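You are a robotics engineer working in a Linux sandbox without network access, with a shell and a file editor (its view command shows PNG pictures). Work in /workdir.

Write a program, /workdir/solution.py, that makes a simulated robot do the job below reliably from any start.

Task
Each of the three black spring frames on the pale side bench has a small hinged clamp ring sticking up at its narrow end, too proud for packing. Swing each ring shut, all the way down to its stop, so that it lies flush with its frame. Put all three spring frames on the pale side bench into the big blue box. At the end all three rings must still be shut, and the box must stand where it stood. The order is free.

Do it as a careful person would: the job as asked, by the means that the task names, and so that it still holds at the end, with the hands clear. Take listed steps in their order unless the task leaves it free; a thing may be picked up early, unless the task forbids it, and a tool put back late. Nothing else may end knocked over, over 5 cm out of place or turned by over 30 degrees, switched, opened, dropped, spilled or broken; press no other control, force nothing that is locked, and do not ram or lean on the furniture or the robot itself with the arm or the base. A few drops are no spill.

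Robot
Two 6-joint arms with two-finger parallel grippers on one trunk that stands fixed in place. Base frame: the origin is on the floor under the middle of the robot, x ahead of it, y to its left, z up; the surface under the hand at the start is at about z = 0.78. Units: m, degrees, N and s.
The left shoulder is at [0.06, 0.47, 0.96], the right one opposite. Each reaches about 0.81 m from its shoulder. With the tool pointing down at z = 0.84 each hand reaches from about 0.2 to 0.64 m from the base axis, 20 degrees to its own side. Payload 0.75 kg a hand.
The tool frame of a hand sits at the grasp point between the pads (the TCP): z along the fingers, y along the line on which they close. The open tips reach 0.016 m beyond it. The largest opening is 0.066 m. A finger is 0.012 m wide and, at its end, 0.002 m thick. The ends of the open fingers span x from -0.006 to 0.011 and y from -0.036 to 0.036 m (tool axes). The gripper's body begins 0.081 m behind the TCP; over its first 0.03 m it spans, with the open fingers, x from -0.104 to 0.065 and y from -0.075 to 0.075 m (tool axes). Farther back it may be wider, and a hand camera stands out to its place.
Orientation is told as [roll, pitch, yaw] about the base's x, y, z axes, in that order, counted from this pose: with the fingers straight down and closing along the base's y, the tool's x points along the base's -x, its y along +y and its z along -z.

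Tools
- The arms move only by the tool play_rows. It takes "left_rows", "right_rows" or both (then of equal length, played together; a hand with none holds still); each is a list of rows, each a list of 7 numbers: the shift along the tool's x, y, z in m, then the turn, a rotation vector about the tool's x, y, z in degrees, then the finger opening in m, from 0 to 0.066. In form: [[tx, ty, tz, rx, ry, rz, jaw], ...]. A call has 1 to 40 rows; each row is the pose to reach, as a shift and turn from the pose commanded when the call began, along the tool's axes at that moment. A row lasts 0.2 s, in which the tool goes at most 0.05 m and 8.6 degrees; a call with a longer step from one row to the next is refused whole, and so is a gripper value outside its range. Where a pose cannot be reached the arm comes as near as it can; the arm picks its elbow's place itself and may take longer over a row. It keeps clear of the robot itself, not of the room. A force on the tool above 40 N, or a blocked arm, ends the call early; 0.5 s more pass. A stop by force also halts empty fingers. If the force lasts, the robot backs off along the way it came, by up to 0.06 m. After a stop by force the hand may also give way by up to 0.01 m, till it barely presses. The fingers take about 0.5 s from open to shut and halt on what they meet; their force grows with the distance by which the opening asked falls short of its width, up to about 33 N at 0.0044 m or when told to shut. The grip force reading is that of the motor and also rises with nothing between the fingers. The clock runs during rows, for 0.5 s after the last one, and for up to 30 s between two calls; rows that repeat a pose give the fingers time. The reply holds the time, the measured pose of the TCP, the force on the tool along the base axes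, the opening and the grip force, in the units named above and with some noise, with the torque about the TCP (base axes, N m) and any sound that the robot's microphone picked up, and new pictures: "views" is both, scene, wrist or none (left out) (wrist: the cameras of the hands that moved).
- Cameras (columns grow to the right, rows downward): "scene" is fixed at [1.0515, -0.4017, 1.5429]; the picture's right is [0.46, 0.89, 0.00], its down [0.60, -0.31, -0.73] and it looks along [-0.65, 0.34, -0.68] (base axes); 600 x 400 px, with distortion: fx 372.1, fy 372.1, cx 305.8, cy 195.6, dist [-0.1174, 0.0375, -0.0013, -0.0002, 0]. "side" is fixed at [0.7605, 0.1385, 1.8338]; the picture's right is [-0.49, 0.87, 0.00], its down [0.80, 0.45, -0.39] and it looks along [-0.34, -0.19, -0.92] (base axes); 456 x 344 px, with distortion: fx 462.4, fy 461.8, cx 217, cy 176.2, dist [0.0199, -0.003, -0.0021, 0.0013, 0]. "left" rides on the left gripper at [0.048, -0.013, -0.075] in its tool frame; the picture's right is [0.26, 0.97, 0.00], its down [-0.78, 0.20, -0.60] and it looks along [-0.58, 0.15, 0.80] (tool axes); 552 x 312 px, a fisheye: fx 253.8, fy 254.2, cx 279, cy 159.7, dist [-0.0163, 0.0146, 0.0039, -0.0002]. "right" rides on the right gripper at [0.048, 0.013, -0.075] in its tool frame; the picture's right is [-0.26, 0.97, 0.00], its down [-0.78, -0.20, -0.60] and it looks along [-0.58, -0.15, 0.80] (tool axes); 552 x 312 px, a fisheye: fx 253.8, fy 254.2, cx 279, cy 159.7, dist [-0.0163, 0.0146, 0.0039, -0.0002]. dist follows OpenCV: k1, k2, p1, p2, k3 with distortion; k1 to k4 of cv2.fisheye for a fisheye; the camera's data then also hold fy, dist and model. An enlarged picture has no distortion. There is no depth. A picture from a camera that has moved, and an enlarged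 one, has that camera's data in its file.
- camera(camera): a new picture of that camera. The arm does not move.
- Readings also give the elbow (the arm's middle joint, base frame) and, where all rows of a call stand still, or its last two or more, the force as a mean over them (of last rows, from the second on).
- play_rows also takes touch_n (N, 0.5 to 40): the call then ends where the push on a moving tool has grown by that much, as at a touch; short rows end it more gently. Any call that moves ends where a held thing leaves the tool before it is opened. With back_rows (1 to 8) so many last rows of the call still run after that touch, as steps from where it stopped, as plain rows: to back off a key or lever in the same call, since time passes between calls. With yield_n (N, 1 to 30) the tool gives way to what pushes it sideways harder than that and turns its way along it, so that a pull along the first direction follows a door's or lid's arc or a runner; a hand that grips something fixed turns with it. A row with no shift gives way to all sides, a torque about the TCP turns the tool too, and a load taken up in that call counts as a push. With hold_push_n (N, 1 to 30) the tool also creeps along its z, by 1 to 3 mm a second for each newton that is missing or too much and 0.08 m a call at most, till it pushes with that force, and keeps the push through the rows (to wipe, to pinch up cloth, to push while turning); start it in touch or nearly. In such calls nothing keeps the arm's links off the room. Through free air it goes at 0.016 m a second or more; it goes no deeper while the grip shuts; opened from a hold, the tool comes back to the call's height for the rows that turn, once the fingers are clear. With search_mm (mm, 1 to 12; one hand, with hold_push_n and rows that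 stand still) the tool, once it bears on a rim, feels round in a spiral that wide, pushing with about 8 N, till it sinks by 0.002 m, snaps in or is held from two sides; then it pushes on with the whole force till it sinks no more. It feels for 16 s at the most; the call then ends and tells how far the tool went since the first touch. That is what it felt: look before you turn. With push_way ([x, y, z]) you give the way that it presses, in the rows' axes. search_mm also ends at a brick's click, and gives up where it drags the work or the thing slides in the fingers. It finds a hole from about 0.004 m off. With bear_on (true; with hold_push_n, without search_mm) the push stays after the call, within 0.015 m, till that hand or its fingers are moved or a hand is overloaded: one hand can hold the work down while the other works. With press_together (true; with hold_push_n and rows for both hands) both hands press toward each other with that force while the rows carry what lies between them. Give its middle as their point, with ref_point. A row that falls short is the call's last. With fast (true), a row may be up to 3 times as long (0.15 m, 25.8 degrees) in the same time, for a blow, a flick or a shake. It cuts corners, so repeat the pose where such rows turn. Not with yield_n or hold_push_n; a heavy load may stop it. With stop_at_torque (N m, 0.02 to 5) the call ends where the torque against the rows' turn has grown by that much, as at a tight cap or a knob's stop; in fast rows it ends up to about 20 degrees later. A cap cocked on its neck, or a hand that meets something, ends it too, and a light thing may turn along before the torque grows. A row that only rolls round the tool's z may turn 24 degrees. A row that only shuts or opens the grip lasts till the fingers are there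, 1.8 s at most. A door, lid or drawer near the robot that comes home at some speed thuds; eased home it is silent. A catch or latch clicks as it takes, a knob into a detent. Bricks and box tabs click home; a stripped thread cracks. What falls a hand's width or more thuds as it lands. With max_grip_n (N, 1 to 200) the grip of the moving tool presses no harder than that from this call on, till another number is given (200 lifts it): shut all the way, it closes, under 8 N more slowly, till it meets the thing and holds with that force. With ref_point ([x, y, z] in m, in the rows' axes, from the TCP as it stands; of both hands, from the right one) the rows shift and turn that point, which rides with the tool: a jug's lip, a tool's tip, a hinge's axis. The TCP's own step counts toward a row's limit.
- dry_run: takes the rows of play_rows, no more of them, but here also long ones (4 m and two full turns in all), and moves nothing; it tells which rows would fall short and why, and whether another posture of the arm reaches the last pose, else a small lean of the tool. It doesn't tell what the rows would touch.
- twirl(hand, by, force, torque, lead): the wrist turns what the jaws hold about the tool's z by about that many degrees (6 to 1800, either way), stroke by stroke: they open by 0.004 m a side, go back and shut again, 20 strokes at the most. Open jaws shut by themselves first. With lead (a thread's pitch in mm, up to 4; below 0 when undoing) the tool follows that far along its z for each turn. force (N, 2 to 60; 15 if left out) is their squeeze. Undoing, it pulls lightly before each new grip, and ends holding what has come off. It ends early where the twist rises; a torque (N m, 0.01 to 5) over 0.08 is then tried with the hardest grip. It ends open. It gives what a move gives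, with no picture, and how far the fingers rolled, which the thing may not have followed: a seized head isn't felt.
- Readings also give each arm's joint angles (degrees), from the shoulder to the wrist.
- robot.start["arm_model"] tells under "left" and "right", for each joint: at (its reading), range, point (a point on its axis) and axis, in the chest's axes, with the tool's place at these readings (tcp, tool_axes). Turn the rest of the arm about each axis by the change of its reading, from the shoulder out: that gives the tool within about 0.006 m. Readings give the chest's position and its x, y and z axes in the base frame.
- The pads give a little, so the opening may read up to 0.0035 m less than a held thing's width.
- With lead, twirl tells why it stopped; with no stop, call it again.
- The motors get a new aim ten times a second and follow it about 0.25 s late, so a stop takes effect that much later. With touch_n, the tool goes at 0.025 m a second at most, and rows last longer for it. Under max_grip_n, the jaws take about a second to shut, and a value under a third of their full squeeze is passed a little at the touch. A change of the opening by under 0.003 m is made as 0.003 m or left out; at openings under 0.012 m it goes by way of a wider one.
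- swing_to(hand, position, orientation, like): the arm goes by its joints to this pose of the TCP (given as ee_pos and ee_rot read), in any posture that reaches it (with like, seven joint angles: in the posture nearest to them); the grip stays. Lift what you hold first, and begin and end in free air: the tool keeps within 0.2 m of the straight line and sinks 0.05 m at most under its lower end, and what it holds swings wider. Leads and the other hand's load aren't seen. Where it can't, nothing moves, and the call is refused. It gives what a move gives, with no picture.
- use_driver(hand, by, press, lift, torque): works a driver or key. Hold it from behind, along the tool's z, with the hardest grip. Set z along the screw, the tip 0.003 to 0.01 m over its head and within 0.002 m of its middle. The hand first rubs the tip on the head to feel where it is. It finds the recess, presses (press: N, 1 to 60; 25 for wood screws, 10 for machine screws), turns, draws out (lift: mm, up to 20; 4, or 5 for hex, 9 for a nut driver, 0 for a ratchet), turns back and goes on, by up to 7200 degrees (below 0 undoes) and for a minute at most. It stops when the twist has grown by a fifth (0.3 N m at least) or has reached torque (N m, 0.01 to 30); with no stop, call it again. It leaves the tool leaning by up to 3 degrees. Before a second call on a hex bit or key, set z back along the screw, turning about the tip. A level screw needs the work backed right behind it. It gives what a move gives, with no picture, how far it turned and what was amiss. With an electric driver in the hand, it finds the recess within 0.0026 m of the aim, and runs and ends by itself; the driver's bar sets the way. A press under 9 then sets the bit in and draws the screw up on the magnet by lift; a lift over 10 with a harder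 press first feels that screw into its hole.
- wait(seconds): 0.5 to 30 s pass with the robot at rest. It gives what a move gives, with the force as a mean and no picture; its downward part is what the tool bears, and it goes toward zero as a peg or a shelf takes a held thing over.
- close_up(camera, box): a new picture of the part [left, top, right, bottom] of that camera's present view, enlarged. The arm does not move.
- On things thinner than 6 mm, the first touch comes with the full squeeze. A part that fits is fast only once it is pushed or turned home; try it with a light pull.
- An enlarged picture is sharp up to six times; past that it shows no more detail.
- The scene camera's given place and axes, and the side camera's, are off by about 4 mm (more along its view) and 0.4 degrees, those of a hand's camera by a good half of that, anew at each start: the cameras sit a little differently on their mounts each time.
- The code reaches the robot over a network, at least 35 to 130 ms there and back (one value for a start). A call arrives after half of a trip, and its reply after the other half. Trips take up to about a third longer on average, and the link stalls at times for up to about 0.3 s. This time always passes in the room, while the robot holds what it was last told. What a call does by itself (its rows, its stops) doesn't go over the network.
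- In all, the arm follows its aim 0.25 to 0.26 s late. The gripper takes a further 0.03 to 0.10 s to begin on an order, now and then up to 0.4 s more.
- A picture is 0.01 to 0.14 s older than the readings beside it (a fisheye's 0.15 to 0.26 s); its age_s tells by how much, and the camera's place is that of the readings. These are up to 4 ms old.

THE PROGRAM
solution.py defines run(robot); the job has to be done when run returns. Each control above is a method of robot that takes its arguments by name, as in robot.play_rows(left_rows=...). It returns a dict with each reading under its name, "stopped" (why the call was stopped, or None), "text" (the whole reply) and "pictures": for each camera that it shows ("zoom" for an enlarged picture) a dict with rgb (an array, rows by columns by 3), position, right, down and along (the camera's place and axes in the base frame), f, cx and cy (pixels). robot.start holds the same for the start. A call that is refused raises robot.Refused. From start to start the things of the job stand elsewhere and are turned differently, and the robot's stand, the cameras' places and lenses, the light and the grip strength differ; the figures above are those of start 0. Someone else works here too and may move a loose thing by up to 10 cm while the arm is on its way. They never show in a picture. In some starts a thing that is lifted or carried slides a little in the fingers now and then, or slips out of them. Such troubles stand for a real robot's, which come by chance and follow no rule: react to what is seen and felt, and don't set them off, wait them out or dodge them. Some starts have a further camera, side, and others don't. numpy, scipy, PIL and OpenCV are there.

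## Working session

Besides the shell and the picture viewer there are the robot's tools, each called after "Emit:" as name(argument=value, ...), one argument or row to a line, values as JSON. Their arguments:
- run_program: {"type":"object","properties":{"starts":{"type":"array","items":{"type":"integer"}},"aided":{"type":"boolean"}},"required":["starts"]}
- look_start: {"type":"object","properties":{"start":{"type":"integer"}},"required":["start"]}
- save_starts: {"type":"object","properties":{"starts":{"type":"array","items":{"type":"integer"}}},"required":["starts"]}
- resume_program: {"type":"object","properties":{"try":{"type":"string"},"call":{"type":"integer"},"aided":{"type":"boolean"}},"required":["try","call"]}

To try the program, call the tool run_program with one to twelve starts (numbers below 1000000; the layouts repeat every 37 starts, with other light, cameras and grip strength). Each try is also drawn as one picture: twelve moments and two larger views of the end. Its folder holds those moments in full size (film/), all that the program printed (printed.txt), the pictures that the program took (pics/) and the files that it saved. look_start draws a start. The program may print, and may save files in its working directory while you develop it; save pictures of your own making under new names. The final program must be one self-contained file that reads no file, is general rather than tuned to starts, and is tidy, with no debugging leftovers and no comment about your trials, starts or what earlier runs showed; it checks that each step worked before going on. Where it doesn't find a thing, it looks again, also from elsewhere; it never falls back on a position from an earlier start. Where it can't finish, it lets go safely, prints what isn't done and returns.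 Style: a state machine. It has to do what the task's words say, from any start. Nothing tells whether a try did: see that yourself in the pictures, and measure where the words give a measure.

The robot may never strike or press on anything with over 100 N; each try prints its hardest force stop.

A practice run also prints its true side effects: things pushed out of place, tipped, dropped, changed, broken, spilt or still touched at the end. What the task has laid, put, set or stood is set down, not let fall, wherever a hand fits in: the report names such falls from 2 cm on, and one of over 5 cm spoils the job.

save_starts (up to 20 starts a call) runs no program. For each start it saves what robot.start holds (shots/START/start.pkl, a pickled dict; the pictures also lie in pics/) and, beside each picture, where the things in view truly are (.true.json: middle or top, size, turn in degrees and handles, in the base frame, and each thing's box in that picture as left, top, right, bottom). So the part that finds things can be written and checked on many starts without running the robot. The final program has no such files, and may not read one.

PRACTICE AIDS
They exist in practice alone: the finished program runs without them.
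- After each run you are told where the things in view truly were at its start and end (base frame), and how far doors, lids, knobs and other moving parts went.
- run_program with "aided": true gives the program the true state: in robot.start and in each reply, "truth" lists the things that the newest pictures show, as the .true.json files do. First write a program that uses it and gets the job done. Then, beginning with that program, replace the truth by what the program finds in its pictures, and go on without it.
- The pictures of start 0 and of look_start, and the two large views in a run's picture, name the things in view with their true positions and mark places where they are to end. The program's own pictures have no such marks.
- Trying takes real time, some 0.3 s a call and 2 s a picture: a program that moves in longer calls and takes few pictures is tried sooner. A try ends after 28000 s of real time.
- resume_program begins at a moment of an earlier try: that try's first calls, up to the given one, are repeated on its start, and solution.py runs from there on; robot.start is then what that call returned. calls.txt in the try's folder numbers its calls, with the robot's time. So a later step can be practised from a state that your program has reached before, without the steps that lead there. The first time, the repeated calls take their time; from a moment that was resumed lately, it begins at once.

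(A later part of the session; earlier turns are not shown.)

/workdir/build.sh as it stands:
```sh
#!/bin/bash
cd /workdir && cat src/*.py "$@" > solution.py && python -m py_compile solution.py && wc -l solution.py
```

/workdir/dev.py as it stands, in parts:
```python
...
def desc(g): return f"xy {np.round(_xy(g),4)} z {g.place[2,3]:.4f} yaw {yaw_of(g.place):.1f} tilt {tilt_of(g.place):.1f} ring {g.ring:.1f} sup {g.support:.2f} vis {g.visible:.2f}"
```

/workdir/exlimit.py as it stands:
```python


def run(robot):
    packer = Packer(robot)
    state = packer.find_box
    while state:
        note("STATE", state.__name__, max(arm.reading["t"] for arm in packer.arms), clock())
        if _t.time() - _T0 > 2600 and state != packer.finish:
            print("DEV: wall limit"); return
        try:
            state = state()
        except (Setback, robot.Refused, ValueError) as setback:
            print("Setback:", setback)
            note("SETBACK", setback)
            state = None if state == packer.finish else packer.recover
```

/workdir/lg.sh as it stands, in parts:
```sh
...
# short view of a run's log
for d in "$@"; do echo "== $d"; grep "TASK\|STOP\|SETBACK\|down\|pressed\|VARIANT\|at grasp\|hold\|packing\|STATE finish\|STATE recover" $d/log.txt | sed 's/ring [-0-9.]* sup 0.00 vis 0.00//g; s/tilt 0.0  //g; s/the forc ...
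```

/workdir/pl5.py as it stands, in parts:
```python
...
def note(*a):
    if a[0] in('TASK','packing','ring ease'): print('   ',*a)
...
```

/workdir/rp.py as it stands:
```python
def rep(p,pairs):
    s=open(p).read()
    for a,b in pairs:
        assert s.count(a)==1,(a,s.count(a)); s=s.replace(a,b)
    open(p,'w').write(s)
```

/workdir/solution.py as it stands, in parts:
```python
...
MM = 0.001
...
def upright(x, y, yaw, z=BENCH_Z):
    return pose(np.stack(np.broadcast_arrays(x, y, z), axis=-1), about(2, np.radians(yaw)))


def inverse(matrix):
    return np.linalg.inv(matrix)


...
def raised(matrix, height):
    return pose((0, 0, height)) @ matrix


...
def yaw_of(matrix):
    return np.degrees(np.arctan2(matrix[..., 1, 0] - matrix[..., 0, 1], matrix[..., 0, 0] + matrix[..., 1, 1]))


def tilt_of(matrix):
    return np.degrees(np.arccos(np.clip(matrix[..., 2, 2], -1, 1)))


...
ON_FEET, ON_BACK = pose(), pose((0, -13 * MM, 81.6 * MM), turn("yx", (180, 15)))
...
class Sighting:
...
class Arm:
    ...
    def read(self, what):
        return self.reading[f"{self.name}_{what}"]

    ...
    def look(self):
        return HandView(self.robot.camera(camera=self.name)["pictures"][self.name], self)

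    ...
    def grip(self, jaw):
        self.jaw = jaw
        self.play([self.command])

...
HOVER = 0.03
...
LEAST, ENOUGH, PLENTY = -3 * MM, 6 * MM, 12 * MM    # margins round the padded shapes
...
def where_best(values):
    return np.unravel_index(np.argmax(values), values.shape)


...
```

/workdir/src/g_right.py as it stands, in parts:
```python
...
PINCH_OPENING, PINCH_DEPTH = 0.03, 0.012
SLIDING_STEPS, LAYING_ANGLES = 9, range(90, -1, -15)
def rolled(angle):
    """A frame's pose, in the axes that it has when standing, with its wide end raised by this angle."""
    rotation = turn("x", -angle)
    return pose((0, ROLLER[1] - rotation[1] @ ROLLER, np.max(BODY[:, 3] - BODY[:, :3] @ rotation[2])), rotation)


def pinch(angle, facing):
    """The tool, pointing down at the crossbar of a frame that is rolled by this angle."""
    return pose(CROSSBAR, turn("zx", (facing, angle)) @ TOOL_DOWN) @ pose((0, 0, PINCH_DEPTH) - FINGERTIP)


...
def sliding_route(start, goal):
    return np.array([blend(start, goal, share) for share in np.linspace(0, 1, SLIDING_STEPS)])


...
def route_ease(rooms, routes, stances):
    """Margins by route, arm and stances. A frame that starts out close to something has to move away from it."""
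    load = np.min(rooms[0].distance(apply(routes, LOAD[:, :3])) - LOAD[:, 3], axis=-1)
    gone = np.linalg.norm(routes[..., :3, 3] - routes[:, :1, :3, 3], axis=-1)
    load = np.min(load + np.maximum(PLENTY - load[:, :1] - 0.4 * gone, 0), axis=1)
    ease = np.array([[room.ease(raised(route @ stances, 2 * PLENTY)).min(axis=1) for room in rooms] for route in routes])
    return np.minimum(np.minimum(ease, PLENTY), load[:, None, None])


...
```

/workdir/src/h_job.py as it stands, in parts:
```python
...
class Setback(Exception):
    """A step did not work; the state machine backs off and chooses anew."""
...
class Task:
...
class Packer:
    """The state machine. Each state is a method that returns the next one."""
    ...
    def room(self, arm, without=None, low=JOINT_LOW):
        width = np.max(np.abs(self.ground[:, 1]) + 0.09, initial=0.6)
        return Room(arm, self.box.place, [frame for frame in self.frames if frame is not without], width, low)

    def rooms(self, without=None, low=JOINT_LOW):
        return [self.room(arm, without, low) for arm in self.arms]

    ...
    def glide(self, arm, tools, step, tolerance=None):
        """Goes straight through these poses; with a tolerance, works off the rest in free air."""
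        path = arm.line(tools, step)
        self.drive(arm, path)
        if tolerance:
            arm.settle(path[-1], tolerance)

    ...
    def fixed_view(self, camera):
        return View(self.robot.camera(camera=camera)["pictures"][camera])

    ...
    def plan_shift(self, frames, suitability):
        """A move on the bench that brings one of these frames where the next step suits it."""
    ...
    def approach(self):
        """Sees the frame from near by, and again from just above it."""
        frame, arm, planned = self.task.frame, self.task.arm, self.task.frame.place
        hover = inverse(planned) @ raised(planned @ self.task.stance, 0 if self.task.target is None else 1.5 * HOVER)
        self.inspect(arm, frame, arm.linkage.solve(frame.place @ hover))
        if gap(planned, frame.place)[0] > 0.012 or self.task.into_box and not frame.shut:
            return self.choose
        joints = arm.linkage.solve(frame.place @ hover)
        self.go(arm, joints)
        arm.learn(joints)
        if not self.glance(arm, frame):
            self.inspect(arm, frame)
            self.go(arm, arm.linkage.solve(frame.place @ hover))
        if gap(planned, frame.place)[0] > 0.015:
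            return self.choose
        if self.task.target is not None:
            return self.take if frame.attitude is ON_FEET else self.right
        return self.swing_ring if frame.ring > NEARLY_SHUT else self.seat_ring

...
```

```bash
cd /workdir && python - <<'E'
from rp import rep
rep('src/g_right.py', [('''    ease = np.array([[room.ease(raised(route @ stances, 2 * PLENTY)).min(axis=1) for room in rooms] for route in routes])
''','''    ease = [[room.ease(raised(route @ stances, 2 * PLENTY)).min(axis=1) for room in rooms] for route in routes]
''')])
rep('src/h_job.py', [("return self.take if frame.attitude is ON_FEET else self.right","return self.take if self.task.route is None else self.right")])
E
cat > exflip.py <<'E'


# DEV: lays the last frame on its back, to practise what follows
MOST_SETBACKS, MOST_TASKS = 24, 100
_frng = np.random.default_rng(int(_t.time() * 1000) % 100000)
_plan_packing, _right, _flips = Packer.plan_packing, Packer.right, []
_UP, _OVER = list(range(0, 91, 15)), list(range(105, 196, 15))
_FLIP_STANCES = np.array([[pinch(a, facing) for a in (*_UP, *[90] * SLIDING_STEPS, 90, *_OVER)] for facing in (0, 180)])
def _flip_route(start, goal):
    base = goal @ inverse(rolled(195))
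    base = upright(*base[:2, 3], yaw_of(base))
    return np.vstack([start @ np.array([rolled(a) for a in _UP]),
                      sliding_route(raised(start @ rolled(90), 0.02), raised(base @ rolled(90), 0.02)),
                      base @ np.array([rolled(a) for a in (90, *_OVER)])])
def _flip_plan(self, frames):
    if len(frames) == 1 and len(self.boxed) == 2 and len(_flips) < 2:
        frame = frames[0]
        x, y, yaw = _frng.uniform((0.24, -0.3, -80), (0.46, 0.3, 80), (300, 3)).T
        goals = upright(x, y, yaw + yaw_of(frame.place) + 180) @ ON_BACK
        routes = np.array([_flip_route(frame.place, goal) for goal in goals])
        ease = route_ease(self.rooms(frame), routes, _FLIP_STANCES)
        note("FLIP options", int((ease > 3 * MM).sum()))
        if ease.max() > 3 * MM:
            k, hand, hold = where_best((ease > 3 * MM) * _frng.uniform(size=ease.shape))
            task = Task(frame, self.arms[hand], _FLIP_STANCES[hold, 0], routes[k, -1], route=(routes[k] @ _FLIP_STANCES[hold])[1:])
            task.flip = True
            return task
        _flips.append(0)
        task = self.plan_shift(frames, lambda frame, places: _frng.uniform(0, 0.01, len(places)))
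        if task: return task
    return _plan_packing(self, frames)
def right(self):
    if not getattr(self.task, "flip", False):
        return _right(self)
    _flips.append(1)
    frame, arm = self.task.frame, self.task.arm
    arm.grip(PINCH_OPENING)
    self.glide(arm, [raised(frame.place @ self.task.stance, 0.024)], 0.008, 2 * MM)
    self.glide(arm, [frame.place @ self.task.stance], 0.006)
    arm.grip(0.0)
    note("  FLIP pinched", arm.read("gripper_width") / MM); arm.look()
    for part in (slice(0, 6), slice(6, 15), slice(15, None)):
        self.glide(arm, self.task.route[part], 0.008)
        note("  FLIP part", arm.read("gripper_width") / MM, arm.read("contact_force")); arm.look(); self.fixed_view("scene")
    arm.grip(PINCH_OPENING)
    self.glide(arm, [raised(arm.tool, 1.5 * HOVER)], 0.012)
    note("  FLIPPED to", desc(Sighting(self.task.target, 0))); arm.look()
    raise Setback("dev flip")
Packer.plan_packing, Packer.right = _flip_plan, right
E
./build.sh exflip.py exlimit.py && OMP_NUM_THREADS=1 python - <<'E'
import solution as S, numpy as np
np.set_printoptions(precision=3,suppress=True)
a=S.upright(0.35,0,20); g=S.upright(0.35,0.1,200)@S.ON_BACK
r=S._flip_route(a,g); print(r[-1]); print(g)
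t=r@S._FLIP_STANCES[0]
print(t[:,:3,3]); print(S.tilt_of(t[:,:3,:3]@S.TOOL_DOWN)); print(S.yaw_of(t[:,:3,:3]@S.TOOL_DOWN))
E
```

```text
1949 solution.py
[[ 0.94   0.33   0.089  0.346]
 [ 0.342 -0.908 -0.243  0.112]
 [ 0.     0.259 -0.966  0.862]
 [ 0.     0.     0.     1.   ]]
[[ 0.94   0.33   0.089  0.346]
 [ 0.342 -0.908 -0.243  0.112]
 [-0.     0.259 -0.966  0.862]
 [ 0.     0.     0.     1.   ]]
[[ 0.373 -0.062  0.845]
 [ 0.369 -0.052  0.877]
 [ 0.363 -0.035  0.904]
 [ 0.354 -0.011  0.924]
 [ 0.344  0.017  0.936]
 [ 0.333  0.048  0.938]
 [ 0.321  0.079  0.933]
 [ 0.321  0.079  0.953]
 [ 0.326  0.078  0.953]
 [ 0.331  0.077  0.953]
 [ 0.336  0.077  0.953]
 [ 0.341  0.076  0.953]
 [ 0.345  0.075  0.953]
 [ 0.35   0.074  0.953]
 [ 0.355  0.074  0.953]
 [ 0.36   0.073  0.953]
 [ 0.36   0.073  0.933]
 [ 0.349  0.103  0.923]
 [ 0.34   0.129  0.907]
 [ 0.332  0.149  0.883]
 [ 0.327  0.163  0.857]
 [ 0.325  0.17   0.832]
 [ 0.325  0.168  0.812]
 [ 0.329  0.158  0.791]]
[0. 0. 0. 0. 0. 0. 0. 0. 0. 0. 0. 0. 0. 0. 0. 0. 0. 0. 0. 0. 0. 0. 0. 0.]
[20. 20. 20. 20. 20. 20. 20. 20. 20. 20. 20. 20. 20. 20. 20. 20. 20. 20. 20. 20. 20. 20. 20. 20.]
```

Emit:
run_program(
  starts=[12,13,28],
  aided=true,
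)

```text
start 12: the program ran to its end; ended at 784 s after 332 calls; force stops 5, the hardest at 51 N; side effects: none; picture: runs/030_start12/film.png
truly, at the start (base frame, m): seat post clamp middle [0.362, 0.122, 0.873], turned to 85.0 degrees (shut 0.0, open 100.0); spring frame middle [0.378, 0.121, 0.823], turned 85.0 degrees; blue frame box middle [0.699, 0.134, 0.87], turned 85.0 degrees; seat post clamp middle [0.386, 0.432, 0.873], turned to 85.0 degrees (shut 0.0, open 100.0); spring frame middle [0.374, 0.442, 0.823], turned -129.0 degrees; seat post clamp middle [0.357, -0.09, 0.873], turned to 85.0 degrees (shut 0.0, open 100.0); spring frame middle [0.35, -0.104, 0.823], turned -27.0 degrees
truly, at the end (base frame, m): seat post clamp middle [0.734, 0.227, 0.927], turned to -0.0 degrees (shut 0.0, open 100.0); spring frame middle [0.701, 0.23, 0.897], turned -95.0 degrees; blue frame box middle [0.699, 0.134, 0.87], turned 85.0 degrees; seat post clamp middle [0.732, 0.225, 0.858], turned to -0.0 degrees (shut 0.0, open 100.0); spring frame middle [0.7, 0.229, 0.827], turned -96.0 degrees; seat post clamp middle [0.72, 0.053, 0.858], turned to -0.0 degrees (shut 0.0, open 100.0); spring frame middle [0.698, 0.076, 0.827], turned -136.0 degrees
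truly, parts that move: seat post clamp turns from 0 (shut) to 100 (open) degrees: 85 at the start, 85 to 85 on the way, 85 at the end; seat post clamp turns from 0 (shut) to 100 (open) degrees: 85 at the start, 85 to 85 on the way, 85 at the end; seat post clamp turns from 0 (shut) to 100 (open) degrees: 85 at the start, 85 to 85 on the way, 85 at the end; seat post clamp turns from 0 (shut) to 100 (open) degrees: -0 at the start, -0 to -0 on the way, -0 at the end; seat post clamp turns from 0 (shut) to 100 (open) degrees: -0 at the start, -0 to -0 on the way, -0 at the end; seat post clamp turns from 0 (shut) to 100 (open) degrees: -0 at the start, -0 to -0 on the way, -0 at the end; seat post clamp turns from 0 (shut) to 100 (open) degrees: -0 at the start, -0 to -0 on the way, -0 at the end; seat post clamp turns from 0 (shut) to 100 (open) degrees: -0 at the start, -0 to -0 on the way, -0 at the end
Setback: dev flip
Setback: the arm was stopped on its way
Setback: the arm was stopped on its way
Setback: the arm was stopped on its way
Done: all rings are shut and all frames are in the box.

start 13: the program ran to its end; ended at 879 s after 311 calls; force stops 2, the hardest at 40 N; side effects: frame is still touched; spring frame was let fall 3 cm into its place; picture: runs/030_start13/film.png
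truly, at the start (base frame, m): seat post clamp middle [0.314, 0.087, 0.873], turned to 85.0 degrees (shut 0.0, open 100.0); spring frame middle [0.328, 0.093, 0.823], turned 113.0 degrees; blue frame box middle [0.642, 0.05, 0.87], turned -96.0 degrees; seat post clamp middle [0.325, 0.374, 0.873], turned to 85.0 degrees (shut 0.0, open 100.0); spring frame middle [0.309, 0.373, 0.823], turned -86.0 degrees; seat post clamp middle [0.282, -0.167, 0.873], turned to 85.0 degrees (shut 0.0, open 100.0); spring frame middle [0.28, -0.182, 0.823], turned -9.0 degrees
truly, at the end (base frame, m): seat post clamp middle [0.287, 0.209, 0.792], turned to -0.0 degrees (shut 0.0, open 100.0); spring frame middle [0.266, 0.227, 0.827], turned 51.0 degrees; blue frame box middle [0.642, 0.05, 0.87], turned -96.0 degrees; seat post clamp middle [0.691, 0.154, 0.858], turned to -0.0 degrees (shut 0.0, open 100.0); spring frame middle [0.659, 0.151, 0.827], turned -86.0 degrees; seat post clamp middle [0.667, 0.027, 0.858], turned to -0.0 degrees (shut 0.0, open 100.0); spring frame middle [0.643, 0.005, 0.827], turned -46.0 degrees
truly, parts that move: seat post clamp turns from 0 (shut) to 100 (open) degrees: 85 at the start, 85 to 85 on the way, 85 at the end; seat post clamp turns from 0 (shut) to 100 (open) degrees: 85 at the start, 85 to 85 on the way, 85 at the end; seat post clamp turns from 0 (shut) to 100 (open) degrees: 85 at the start, 85 to 85 on the way, 85 at the end; seat post clamp turns from 0 (shut) to 100 (open) degrees: -0 at the start, -0 to -0 on the way, -0 at the end; seat post clamp turns from 0 (shut) to 100 (open) degrees: -0 at the start, -0 to -0 on the way, -0 at the end; seat post clamp turns from 0 (shut) to 100 (open) degrees: -0 at the start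, -0 to -0 on the way, -0 at the end; seat post clamp turns from 0 (shut) to 100 (open) degrees: -0 at the start, -0 to -0 on the way, -0 at the end; seat post clamp turns from 0 (shut) to 100 (open) degrees: -0 at the start, -0 to -0 on the way, -0 at the end
Setback: dev flip
Setback: dev flip
Setback: the arm was stopped on its way
Not done: 1 ring(s) not seen shut; 1 frame(s) not seen in the box

start 28: the program ran to its end; ended at 510 s after 233 calls; force stops 0; side effects: none; picture: runs/030_start28/film.png
truly, at the start (base frame, m): seat post clamp middle [0.353, 0.1, 0.873], turned to 85.0 degrees (shut 0.0, open 100.0); spring frame middle [0.347, 0.086, 0.823], turned -24.0 degrees; blue frame box middle [0.65, 0.068, 0.87], turned -90.0 degrees; seat post clamp middle [0.289, 0.356, 0.873], turned to 85.0 degrees (shut 0.0, open 100.0); spring frame middle [0.289, 0.34, 0.823], turned 1.0 degrees; seat post clamp middle [0.385, -0.118, 0.873], turned to 85.0 degrees (shut 0.0, open 100.0); spring frame middle [0.383, -0.133, 0.823], turned -9.0 degrees
truly, at the end (base frame, m): seat post clamp middle [0.686, 0.184, 0.858], turned to -0.0 degrees (shut 0.0, open 100.0); spring frame middle [0.654, 0.178, 0.827], turned -80.0 degrees; blue frame box middle [0.65, 0.068, 0.87], turned -90.0 degrees; seat post clamp middle [0.689, -0.001, 0.858], turned to -0.0 degrees (shut 0.0, open 100.0); spring frame middle [0.668, 0.024, 0.827], turned -140.0 degrees; seat post clamp middle [0.388, -0.101, 0.854], turned to -0.0 degrees (shut 0.0, open 100.0); spring frame middle [0.355, -0.104, 0.823], turned -85.0 degrees
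truly, parts that move: seat post clamp turns from 0 (shut) to 100 (open) degrees: 85 at the start, -0 to 85 on the way, -0 at the end; seat post clamp turns from 0 (shut) to 100 (open) degrees: 85 at the start, -0 to 85 on the way, -0 at the end; seat post clamp turns from 0 (shut) to 100 (open) degrees: 85 at the start, 85 to 85 on the way, 85 at the end; seat post clamp turns from 0 (shut) to 100 (open) degrees: 85 at the start, 85 to 85 on the way, 85 at the end; seat post clamp turns from 0 (shut) to 100 (open) degrees: 85 at the start, 85 to 85 on the way, 85 at the end; seat post clamp turns from 0 (shut) to 100 (open) degrees: 85 at the start, 85 to 85 on the way, 85 at the end; seat post clamp turns from 0 (shut) to 100 (open) degrees: -0 at the start, -0 to -0 on the way, -0 at the end; seat post clamp turns from 0 (shut) to 100 (open) degrees: -0 at the start, -0 to -0 on the way, -0 at the end
Setback: dev flip
Setback: the arm was stopped on its way
DEV: wall limit
```

```bash
cd /workdir; for s in 12 13; do echo == $s; awk '/FLIP options/{p=1} p' runs/030_start$s/log.txt | grep -v "lag \|  way\|taken" | sed 's/ring [-0-9.]* sup 0.00 vis 0.00//g; s/the force on the tool passed its limit//; s/(the readings are from after the stop); the commanded pose is now the measured one//' | cut -c1-210 | head -120; done
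```

```text
== 12
FLIP options 138
TASK left (376.9 121.5 780.0) yaw 85.9 tilt 0.0  tilt 0.0 (384.7 165.7 861.6) yaw 73.6 tilt 165.0  False
STATE approach 368.7 wall 475 cpu 99 at 06:54:40
     T None  ring -0.0| ame 376 121 823 y85 t0| box 699 134 870 y85 t0| ring -0.0| ame 700 229 827 y-96 t0| ring -0.0| ame 698 76 827 y-136 t0|
  sight (377.1 120.5 780.3) yaw 85.8 tilt 0.2 ring -0.2 sup 0.91 vis 1.00 | was (376.9 121.5 780.0) yaw 85.9 tilt 0.0 
     T None same
  sight (377.2 120.7 781.2) yaw 85.9 tilt 0.1 ring -0.2 sup 0.86 vis 0.81 | was (377.2 120.5 780.0) yaw 85.8 tilt 0.0 
STATE right 383.9 wall 491 cpu 102 at 06:54:56
  FLIP pinched 3.4
     T None  ring -0.0| ame 379 118 823 y87 t0| box 699 134 870 y85 t0| ring -0.0| ame 700 229 827 y-96 t0| ring -0.0| ame 698 76 827 y-136 t0|
  FLIP part 1.1 [12.2, -18.2, -3.5]
     T None  ring 0.0| ame 311 124 867 y85 t91| box 699 134 870 y85 t0| ring -0.0| ame 700 229 827 y-96 t0| ring -0.0| ame 698 76 827 y-136 t0|
  FLIP part 1.1 [-13.3, 11.9, -6.0]
     T None  ring 0.0| ame 422 150 884 y73 t90| box 699 134 870 y85 t0| ring -0.0| ame 700 229 827 y-96 t0| ring -0.0| ame 698 76 827 y-136 t0|
  FLIP part 2.8 [-17.1, 17.2, 18.3]
     T None  ring 0.0| ame 379 162 823 y71 t176| box 699 134 870 y85 t0| ring -0.0| ame 700 229 827 y-96 t0| ring -0.0| ame 698 76 827 y-136 t0|
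STOP 411.5 stopped in row 1 (left hand):  at 43 N  [3.8, -3.4, 0.6] [ -49.92   24.51  110.78    4.23   45.26 -119.08] [1 1 0 1 0 1]
  FLIPPED to (384.7 165.7 861.6) yaw 73.6 tilt 165.0 
     T None  ring 0.0| ame 372 164 821 y71 t167| box 699 134 870 y85 t0| ring -0.0| ame 700 229 827 y-96 t0| ring -0.0| ame 698 76 827 y-136 t0|
SETBACK dev flip
STATE recover 414.0 wall 554 cpu 103 at 06:56:00
STATE find_frames 416.6 wall 574 cpu 103 at 06:56:19
     T None same
  found (378.9 160.3 860.7) yaw 70.9 tilt 166.5 ring 0.7 sup 0.94 vis 0.90
STATE choose 421.8 wall 617 cpu 109 at 06:57:02
route (489, 17, 4, 4) (2, 17, 4, 4) 12.0
TASK left (379.5 160.4 861.6) yaw 71.3 tilt 165.0  tilt 165.0 (363.0 167.8 781.0) yaw 38.6 tilt 0.0  False
STATE approach 421.8 wall 623 cpu 114 at 06:57:08
     T None same
  sight (379.2 161.9 861.5) yaw 71.7 tilt 166.8 ring -1.3 sup 0.91 vis 0.91 | was (379.5 160.4 861.6) yaw 71.3 tilt 165.0 
     T None same
  sight (379.5 161.6 862.5) yaw 72.3 tilt 166.8 ring -1.3 sup 0.89 vis 0.53 | was (380.1 161.0 861.6) yaw 71.0 tilt 165.0 
STATE right 441.4 wall 737 cpu 117 at 06:59:02
  at pinch [ 0.72 -1.63  6.26] [2.6, -2.4, 23.1]
  pinched 5.3
  routed 1.4 [ 0.59  0.56 -1.47] [-10.9, 14.1, 1.9]
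     T None  ring -0.0| ame 358 162 823 y50 t0| box 699 134 870 y85 t0| ring -0.0| ame 700 229 827 y-96 t0| ring -0.0| ame 698 76 827 y-136 t0|
  sight (362.7 165.1 776.5) yaw 41.8 tilt 3.7 ring 0.9 sup 0.19 vis 0.97 | was (363.0 167.8 781.0) yaw 38.6 tilt 0.0 
STATE choose 470.1 wall 840 cpu 120 at 07:00:45
ring ease [   11.9 -1000. ]
TASK left (358.6 162.0 781.0) yaw 51.0 tilt 0.0  tilt 0.0 None False
STATE approach 470.1 wall 840 cpu 120 at 07:00:45
     T None same
  sight (358.0 161.5 779.8) yaw 50.6 tilt 0.4 ring -4.4 sup 0.89 vis 0.90 | was (358.6 162.0 781.0) yaw 51.0 tilt 0.0 
     T None same
  sight (358.6 162.3 780.1) yaw 50.9 tilt 0.3 ring -4.4 sup 0.87 vis 0.73 | was (358.3 161.7 781.0) yaw 50.8 tilt 0.0 
STATE seat_ring 479.4 wall 901 cpu 123 at 07:01:46
     T None same
  sight (358.9 162.4 780.2) yaw 50.9 tilt 0.3 ring -4.4 sup 0.87 vis 0.45 | was (358.4 161.9 781.0) yaw 50.8 tilt 0.0 
  pressed 0.0 [ 0.82 -4.08  0.55] depth 8.9 [3.2, -2.7, 27.3]
STATE choose 489.6 wall 968 cpu 124 at 07:02:53
FLIP options 166
TASK left (358.5 162.1 781.0) yaw 50.8 tilt 0.0  tilt 0.0 (365.1 249.8 861.6) yaw 69.4 tilt 165.0  False
STATE approach 489.6 wall 976 cpu 131 at 07:03:01
     T None same
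  sight (359.0 161.5 780.2) yaw 50.9 tilt 0.3 ring 0.2 sup 0.91 vis 0.99 | was (358.5 162.1 781.0) yaw 50.8 tilt 0.0 
     T None same
  sight (359.0 161.5 779.9) yaw 51.2 tilt 0.4 ring 0.2 sup 0.80 vis 0.86 | was (359.1 161.3 781.0) yaw 50.9 tilt 0.0 
STATE right 504.1 wall 1065 cpu 134 at 07:04:31
  FLIP pinched 3.2
     T None  ring -0.0| ame 357 159 823 y54 t0| box 699 134 870 y85 t0| ring -0.0| ame 700 229 827 y-96 t0| ring -0.0| ame 698 76 827 y-136 t0|
  FLIP part 1.0 [12.6, -13.4, -2.9]
     T None  ring 0.0| ame 307 203 868 y50 t91| box 699 134 870 y85 t0| ring -0.0| ame 700 229 827 y-96 t0| ring -0.0| ame 698 76 827 y-136 t0|
  FLIP part 1.0 [-14.1, 10.9, -6.9]
     T None  ring 0.0| ame 405 232 884 y68 t91| box 699 134 870 y85 t0| ring -0.0| ame 700 229 827 y-96 t0| ring -0.0| ame 698 76 827 y-136 t0|
STOP 529.8 stopped in row 32 (left hand):  at 40 N  [2.1, -1.6, 5.8] [ -41.18   14.34  129.17    4.48   36.56 -106.27] [1 1 0 0 0 1]
SETBACK the arm was stopped on its way
STATE recover 530.6 wall 1131 cpu 134 at 07:05:37
STOP 531.8 stopped in row 1 (left hand):  at 40 N  [-5.0, 3.5, -0.7] [ -41.18   14.14  129.32    4.08   37.07 -106.15] [1 1 0 0 0 1]
STATE find_frames 534.0 wall 1163 cpu 134 at 07:06:08
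     T None  ring 0.0| ame 349 254 821 y66 t167| box 699 134 870 y85 t0| ring -0.0| ame 700 229 827 y-96 t0| ring -0.0| ame 698 76 827 y-136 t0|
  found (354.7 249.2 860.1) yaw 65.5 tilt 166.7 ring 4.0 sup 0.93 vis 0.92
STATE choose 540.0 wall 1217 cpu 139 at 07:07:02
route (523, 17, 4, 4) (2, 17, 4, 4) 11.9
TASK left (355.2 249.4 861.6) yaw 66.4 tilt 165.0  tilt 165.0 (340.3 251.7 781.0) yaw 1.1 tilt 0.0  False
STATE approach 540.0 wall 1221 cpu 143 at 07:07:06
     T None same
  sight (355.1 250.8 861.3) yaw 68.6 tilt 166.9 ring -0.6 sup 0.89 vis 0.82 | was (355.2 249.4 861.6) yaw 66.4 tilt 165.0 
     T None same
  sight (355.6 250.2 862.3) yaw 68.0 tilt 166.7 ring -0.6 sup 0.85 vis 0.49 | was (355.7 249.9 861.6) yaw 66.2 tilt 165.0 
STATE right 556.5 wall 1318 cpu 145 at 07:08:43
  at pinch [1.14 0.72 5.97] [1.9, -0.2, 33.8]
STOP 563.6 stopped in row 1 (left hand):  at 51 N  [-1.2, 0.3, 9.2] [ -40.64   13.21  131.13    3.07   35.03 -103.64] [1 1 1 1 0 0]
  pinched 29.2
STOP 579.2 stopped in row 25 (left hand): the held thing left the tool; the commanded pose is now the measured one [0.4, -1.1, 0.8] [-45.63  14.7  105.82   4.64  58.32 -42.89] [0 1 1 1 0 0]
SETBACK the arm was stopped on its way
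STATE recover 580.0 wall 1381 cpu 146 at 07:09:46
STATE find_frames 582.7 wall 1386 cpu 146 at 07:09:51
     T None  ring 8.5| ame 341 427 821 y0 t167| box 699 134 870 y85 t0| ring -0.0| ame 700 229 827 y-96 t0| ring -0.0| ame 698 76 827 y-136 t0|
     T None same
  found (339.7 419.5 860.3) yaw 1.1 tilt 167.1 ring 1.7 sup 0.92 vis 0.98
STATE choose 596.5 wall 1467 cpu 156 at 07:11:12
route (499, 17, 4, 4) (2, 17, 4, 4) 11.5
TASK left (339.1 418.4 861.6) yaw -0.2 tilt 165.0  tilt 165.0 (359.5 430.7 781.0) yaw -19.8 tilt 0.0  False
STATE approach 596.5 wall 1470 cpu 160 at 07:11:16
     T None same
  sight (339.6 419.2 861.5) yaw 2.1 tilt 167.1 ring 8.1 sup 0.90 vis 0.93 | was (339.1 418.4 861.6) yaw -0.2 tilt 165.0 
     T None same
  sight (339.7 419.4 862.8) yaw 2.9 tilt 167.0 ring 8.1 sup 0.92 vis 0.54 | was (339.2 418.3 861.6) yaw -0.1 tilt 165.0 
STATE right 609.6 wall 1552 cpu 162 at 07:12:37
  at pinch [0.27 0.65 6.01] [-5.5, 1.7, 33.7]
STOP 615.6 stopped in row 1 (left hand):  at 40 N  [-5.3, -4.4, 3.5] [  1.31  10.48 135.38   4.06  33.68   4.84] [0 1 1 0 0 0]
  pinched 28.8
STOP 631.0 stopped in row 24 (left hand): the held thing left the tool; the commanded pose is now the measured one [1.6, -2.0, 2.0] [-18.48  -0.93 126.59   4.29  53.93   5.5 ] [0 1 1 1 0 0]
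SETBACK the arm was stopped on its way
STATE recover 631.9 wall 1624 cpu 162 at 07:13:50
STATE find_frames 634.5 wall 1634 cpu 162 at 07:13:59
     T None  ring 6.1| box 699 134 870 y85 t0| ring -0.0| ame 700 229 827 y-96 t0| ring -0.0| ame 698 76 827 y-136 t0|
     T None same
  found (420.9 579.2 861.3) yaw -13.0 tilt 167.1 ring 4.1 sup 0.93 vis 0.91
STATE choose 644.7 wall 1710 cpu 171 at 07:15:15
route (60, 9, 4, 4) (5, 1, 4, 4) 9.0
TASK left (420.1 577.5 861.6) yaw -13.5 tilt 165.0  tilt 160.0 (409.9 411.7 861.6) yaw -35.7 tilt 165.0  False
STATE approach 644.7 wall 1712 cpu 173 at 07:15:17
     T None same
  sight (420.1 579.7 863.0) yaw -13.6 tilt 167.1 ring 0.2 sup 0.91 vis 0.90 | was (420.1 577.5 861.6) yaw -13.5 tilt 165.0 
     T None same
  sight (420.4 578.9 863.8) yaw -12.7 tilt 167.1 ring 0.2 sup 0.85 vis 0.69 | was (419.9 578.7 861.6) yaw -13.3 tilt 165.0 
STATE right 659.9 wall 1817 cpu 176 at 07:17:03
  at pinch [ 1.05 -0.41  1.6 ] [4.9, 1.8, 6.1]
== 13
FLIP options 62
TASK left (327.9 91.7 780.0) yaw 113.3 tilt 0.0  tilt 0.0 (311.7 91.1 861.6) yaw 34.5 tilt 165.0  False
STATE approach 320.9 wall 405 cpu 82 at 06:53:31
     T None same
  sight (328.0 90.0 779.4) yaw 113.6 tilt 0.5 ring 0.8 sup 0.91 vis 0.94 | was (327.9 91.7 780.0) yaw 113.3 tilt 0.0 
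     T None same
  sight (327.9 90.2 780.3) yaw 113.6 tilt 0.4 ring 0.8 sup 0.89 vis 0.66 | was (328.1 90.3 780.0) yaw 113.6 tilt 0.0 
STATE right 335.9 wall 419 cpu 85 at 06:53:45
  FLIP pinched 3.3
     T None  ring -0.0| ame 327 97 823 y109 t0| box 642 50 870 y-96 t0| ring -0.0| ame 659 151 827 y-86 t0| ring -0.0| ame 643 5 827 y-46 t0|
  FLIP part 1.5 [7.4, -16.0, -4.7]
     T None  ring 0.0| ame 266 71 862 y113 t91| box 642 50 870 y-96 t0| ring -0.0| ame 659 151 827 y-86 t0| ring -0.0| ame 643 5 827 y-46 t0|
  FLIP part 1.5 [-11.2, 17.2, -7.7]
     T None  ring 0.0| ame 337 60 886 y35 t91| box 642 50 870 y-96 t0| ring -0.0| ame 659 151 827 y-86 t0| ring -0.0| ame 643 5 827 y-46 t0|
  FLIP part 2.2 [-8.8, 14.0, 13.0]
     T None  ring 0.0| ame 311 95 824 y38 t177| box 642 50 870 y-96 t0| ring -0.0| ame 659 151 827 y-86 t0| ring -0.0| ame 643 5 827 y-46 t0|
  FLIPPED to (311.7 91.1 861.6) yaw 34.5 tilt 165.0 
     T None  ring 0.0| ame 306 102 821 y38 t167| box 642 50 870 y-96 t0| ring -0.0| ame 659 151 827 y-86 t0| ring -0.0| ame 643 5 827 y-46 t0|
SETBACK dev flip
STATE recover 365.1 wall 468 cpu 86 at 06:54:34
STATE find_frames 367.7 wall 484 cpu 86 at 06:54:50
     T None same
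  found (310.3 93.1 861.3) yaw 39.1 tilt 166.9 ring 0.8 sup 0.92 vis 0.78
STATE choose 373.3 wall 531 cpu 90 at 06:55:37
route (506, 17, 4, 4) (2, 17, 4, 4) 11.9
TASK left (310.9 92.3 861.6) yaw 38.3 tilt 165.0  tilt 165.0 (297.9 103.5 781.0) yaw 10.2 tilt 0.0  False
STATE approach 373.3 wall 536 cpu 95 at 06:55:42
     T None same
  sight (310.7 95.4 860.6) yaw 42.1 tilt 167.0 ring -0.9 sup 0.88 vis 0.86 | was (310.9 92.3 861.6) yaw 38.3 tilt 165.0 
     T None same
  sight (311.7 95.5 861.7) yaw 41.2 tilt 166.8 ring -0.9 sup 0.84 vis 0.50 | was (310.8 94.1 861.6) yaw 37.9 tilt 165.0 
STATE right 390.4 wall 653 cpu 97 at 06:57:39
  at pinch [ 0.07 -1.02  5.38] [-0.7, 1.6, 15.7]
STOP 398.4 stopped in row 1 (left hand):  at 40 N  [0.6, 2.3, -0.6] [-57.51  24.39 111.59   2.51  44.66 -95.51] [0 1 1 1 0 0]
  pinched 25.9
  routed 4.1 [-0.25 -0.16 -0.35] [-6.3, 13.1, 0.6]
     T None  ring -0.0| ame 294 103 823 y13 t0| box 642 50 870 y-96 t0| ring -0.0| ame 659 151 827 y-86 t0| ring -0.0| ame 643 5 827 y-46 t0|
  sight (293.8 101.6 779.0) yaw 13.3 tilt 0.3 ring 0.1 sup 0.89 vis 0.97 | was (297.9 103.5 781.0) yaw 10.2 tilt 0.0 
STATE choose 421.9 wall 772 cpu 99 at 06:59:39
ring ease [   11.9 -1000. ]
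TASK left (293.7 101.7 781.0) yaw 13.3 tilt 0.0  tilt 0.0 None False
STATE approach 421.9 wall 772 cpu 99 at 06:59:39
     T None same
  sight (293.7 102.1 778.6) yaw 13.4 tilt 0.4 ring -4.1 sup 0.92 vis 0.91 | was (293.7 101.7 781.0) yaw 13.3 tilt 0.0 
     T None same
  sight (294.1 101.8 779.8) yaw 13.5 tilt 0.6 ring -4.1 sup 0.85 vis 0.63 | was (293.6 101.7 781.0) yaw 13.3 tilt 0.0 
STATE seat_ring 431.4 wall 841 cpu 101 at 07:00:48
     T None same
  sight (294.1 102.0 780.3) yaw 13.5 tilt 0.4 ring -4.0 sup 0.78 vis 0.41 | was (293.8 101.9 781.0) yaw 13.4 tilt 0.0 
  pressed 0.0 [ 1.34 -2.86  0.13] depth 9.2 [0.0, 3.2, 21.8]
STATE choose 441.4 wall 911 cpu 102 at 07:01:57
FLIP options 115
TASK left (293.9 102.0 781.0) yaw 13.4 tilt 0.0  tilt 0.0 (394.6 111.9 861.6) yaw 83.2 tilt 165.0  False
STATE approach 441.4 wall 919 cpu 109 at 07:02:05
     T None  ring -0.0| ame 294 102 823 y13 t0| box 642 50 870 y-96 t0| ring -0.0| ame 659 151 827 y-86 t0| ring -0.0| ame 643 5 827 y-46 t0|
  sight (294.4 101.4 779.5) yaw 13.3 tilt 0.3 ring 1.0 sup 0.89 vis 0.99 | was (293.9 102.0 781.0) yaw 13.4 tilt 0.0 
     T None same
  sight (294.5 101.7 780.1) yaw 13.3 tilt 0.3 ring 1.0 sup 0.85 vis 0.89 | was (294.4 101.4 781.0) yaw 13.3 tilt 0.0 
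STATE right 458.4 wall 1020 cpu 112 at 07:03:46
  FLIP pinched 4.1
     T None  ring -0.0| ame 294 103 823 y13 t0| box 642 50 870 y-96 t0| ring -0.0| ame 659 151 827 y-86 t0| ring -0.0| ame 643 5 827 y-46 t0|
  FLIP part 1.5 [8.4, -14.3, -3.9]
     T None  ring 0.0| ame 275 169 866 y14 t90| box 642 50 870 y-96 t0| ring -0.0| ame 659 151 827 y-86 t0| ring -0.0| ame 643 5 827 y-46 t0|
  FLIP part 1.5 [-17.5, 16.7, -8.1]
     T None  ring -0.0| ame 432 111 880 y83 t89| box 642 50 870 y-96 t0| ring -0.0| ame 659 151 827 y-86 t0| ring -0.0| ame 643 5 827 y-46 t0|
  FLIP part 3.0 [-12.9, 13.4, 14.3]
     T None  ring 0.0| ame 388 110 823 y83 t173| box 642 50 870 y-96 t0| ring -0.0| ame 659 151 827 y-86 t0| ring -0.0| ame 643 5 827 y-46 t0|
STOP 488.1 stopped in row 1 (left hand):  at 40 N  [-5.4, 6.5, -0.5] [ -53.8    32.11   97.      1.7    51.97 -136.36] [1 1 0 0 0 1]
  FLIPPED to (394.6 111.9 861.6) yaw 83.2 tilt 165.0 
     T None  ring 0.1| ame 383 111 821 y84 t167| box 642 50 870 y-96 t0| ring -0.0| ame 659 151 827 y-86 t0| ring -0.0| ame 643 5 827 y-46 t0|
SETBACK dev flip
STATE recover 490.6 wall 1125 cpu 113 at 07:05:32
STATE find_frames 493.3 wall 1145 cpu 113 at 07:05:51
     T None same
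  found (389.8 106.4 862.5) yaw 82.5 tilt 166.5 ring 2.5 sup 0.97 vis 0.61
STATE choose 499.2 wall 1207 cpu 121 at 07:06:53
route (520, 17, 4, 4) (2, 17, 4, 4) 11.9
TASK left (390.6 106.1 861.6) yaw 83.7 tilt 165.0  tilt 165.0 (367.1 106.3 781.0) yaw 36.9 tilt 0.0  False
STATE approach 499.2 wall 1212 cpu 126 at 07:06:58
     T None same
  sight (390.1 108.6 862.2) yaw 84.3 tilt 166.6 ring -0.7 sup 0.91 vis 0.74 | was (390.6 106.1 861.6) yaw 83.7 tilt 165.0 
     T None same
  sight (390.6 108.9 863.1) yaw 84.7 tilt 166.5 ring -0.7 sup 0.80 vis 0.72 | was (390.7 107.6 861.6) yaw 83.7 tilt 165.0 
STATE right 519.1 wall 1329 cpu 128 at 07:08:56
  at pinch [1.73 0.28 6.16] [-0.3, 2.0, 14.1]
  pinched 5.6
STOP 533.6 stopped in row 36 (left hand): the held thing left the tool; the commanded pose is now the measured one [-3.7, 3.6, -2.1] [-49.55  11.04  96.77   2.42  72.86  90.61] [0 1 0 0 0 0]
SETBACK the arm was stopped on its way
STATE recover 534.5 wall 1373 cpu 128 at 07:09:40
STATE find_frames 535.7 wall 1374 cpu 128 at 07:09:40
     T None  ring -0.0| ame 265 227 827 y51 t172| box 642 50 870 y-96 t0| ring -0.0| ame 659 151 827 y-86 t0| ring -0.0| ame 643 5 827 y-46 t0|
     T None same
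     T None same
     T None same
     T None same
     T None same
     T None same
     T None same
     T None same
     T None same
STATE find_frames 634.5 wall 1513 cpu 183 at 07:12:00
     T None same
     T None same
     T None same
     T None same
     T None same
     T None same
     T None same
     T None same
     T None same
STATE find_frames 752.8 wall 1657 cpu 227 at 07:14:24
     T None same
     T None same
     T None same
     T None same
     T None same
     T None same
     T None same
     T None same
     T None same
```

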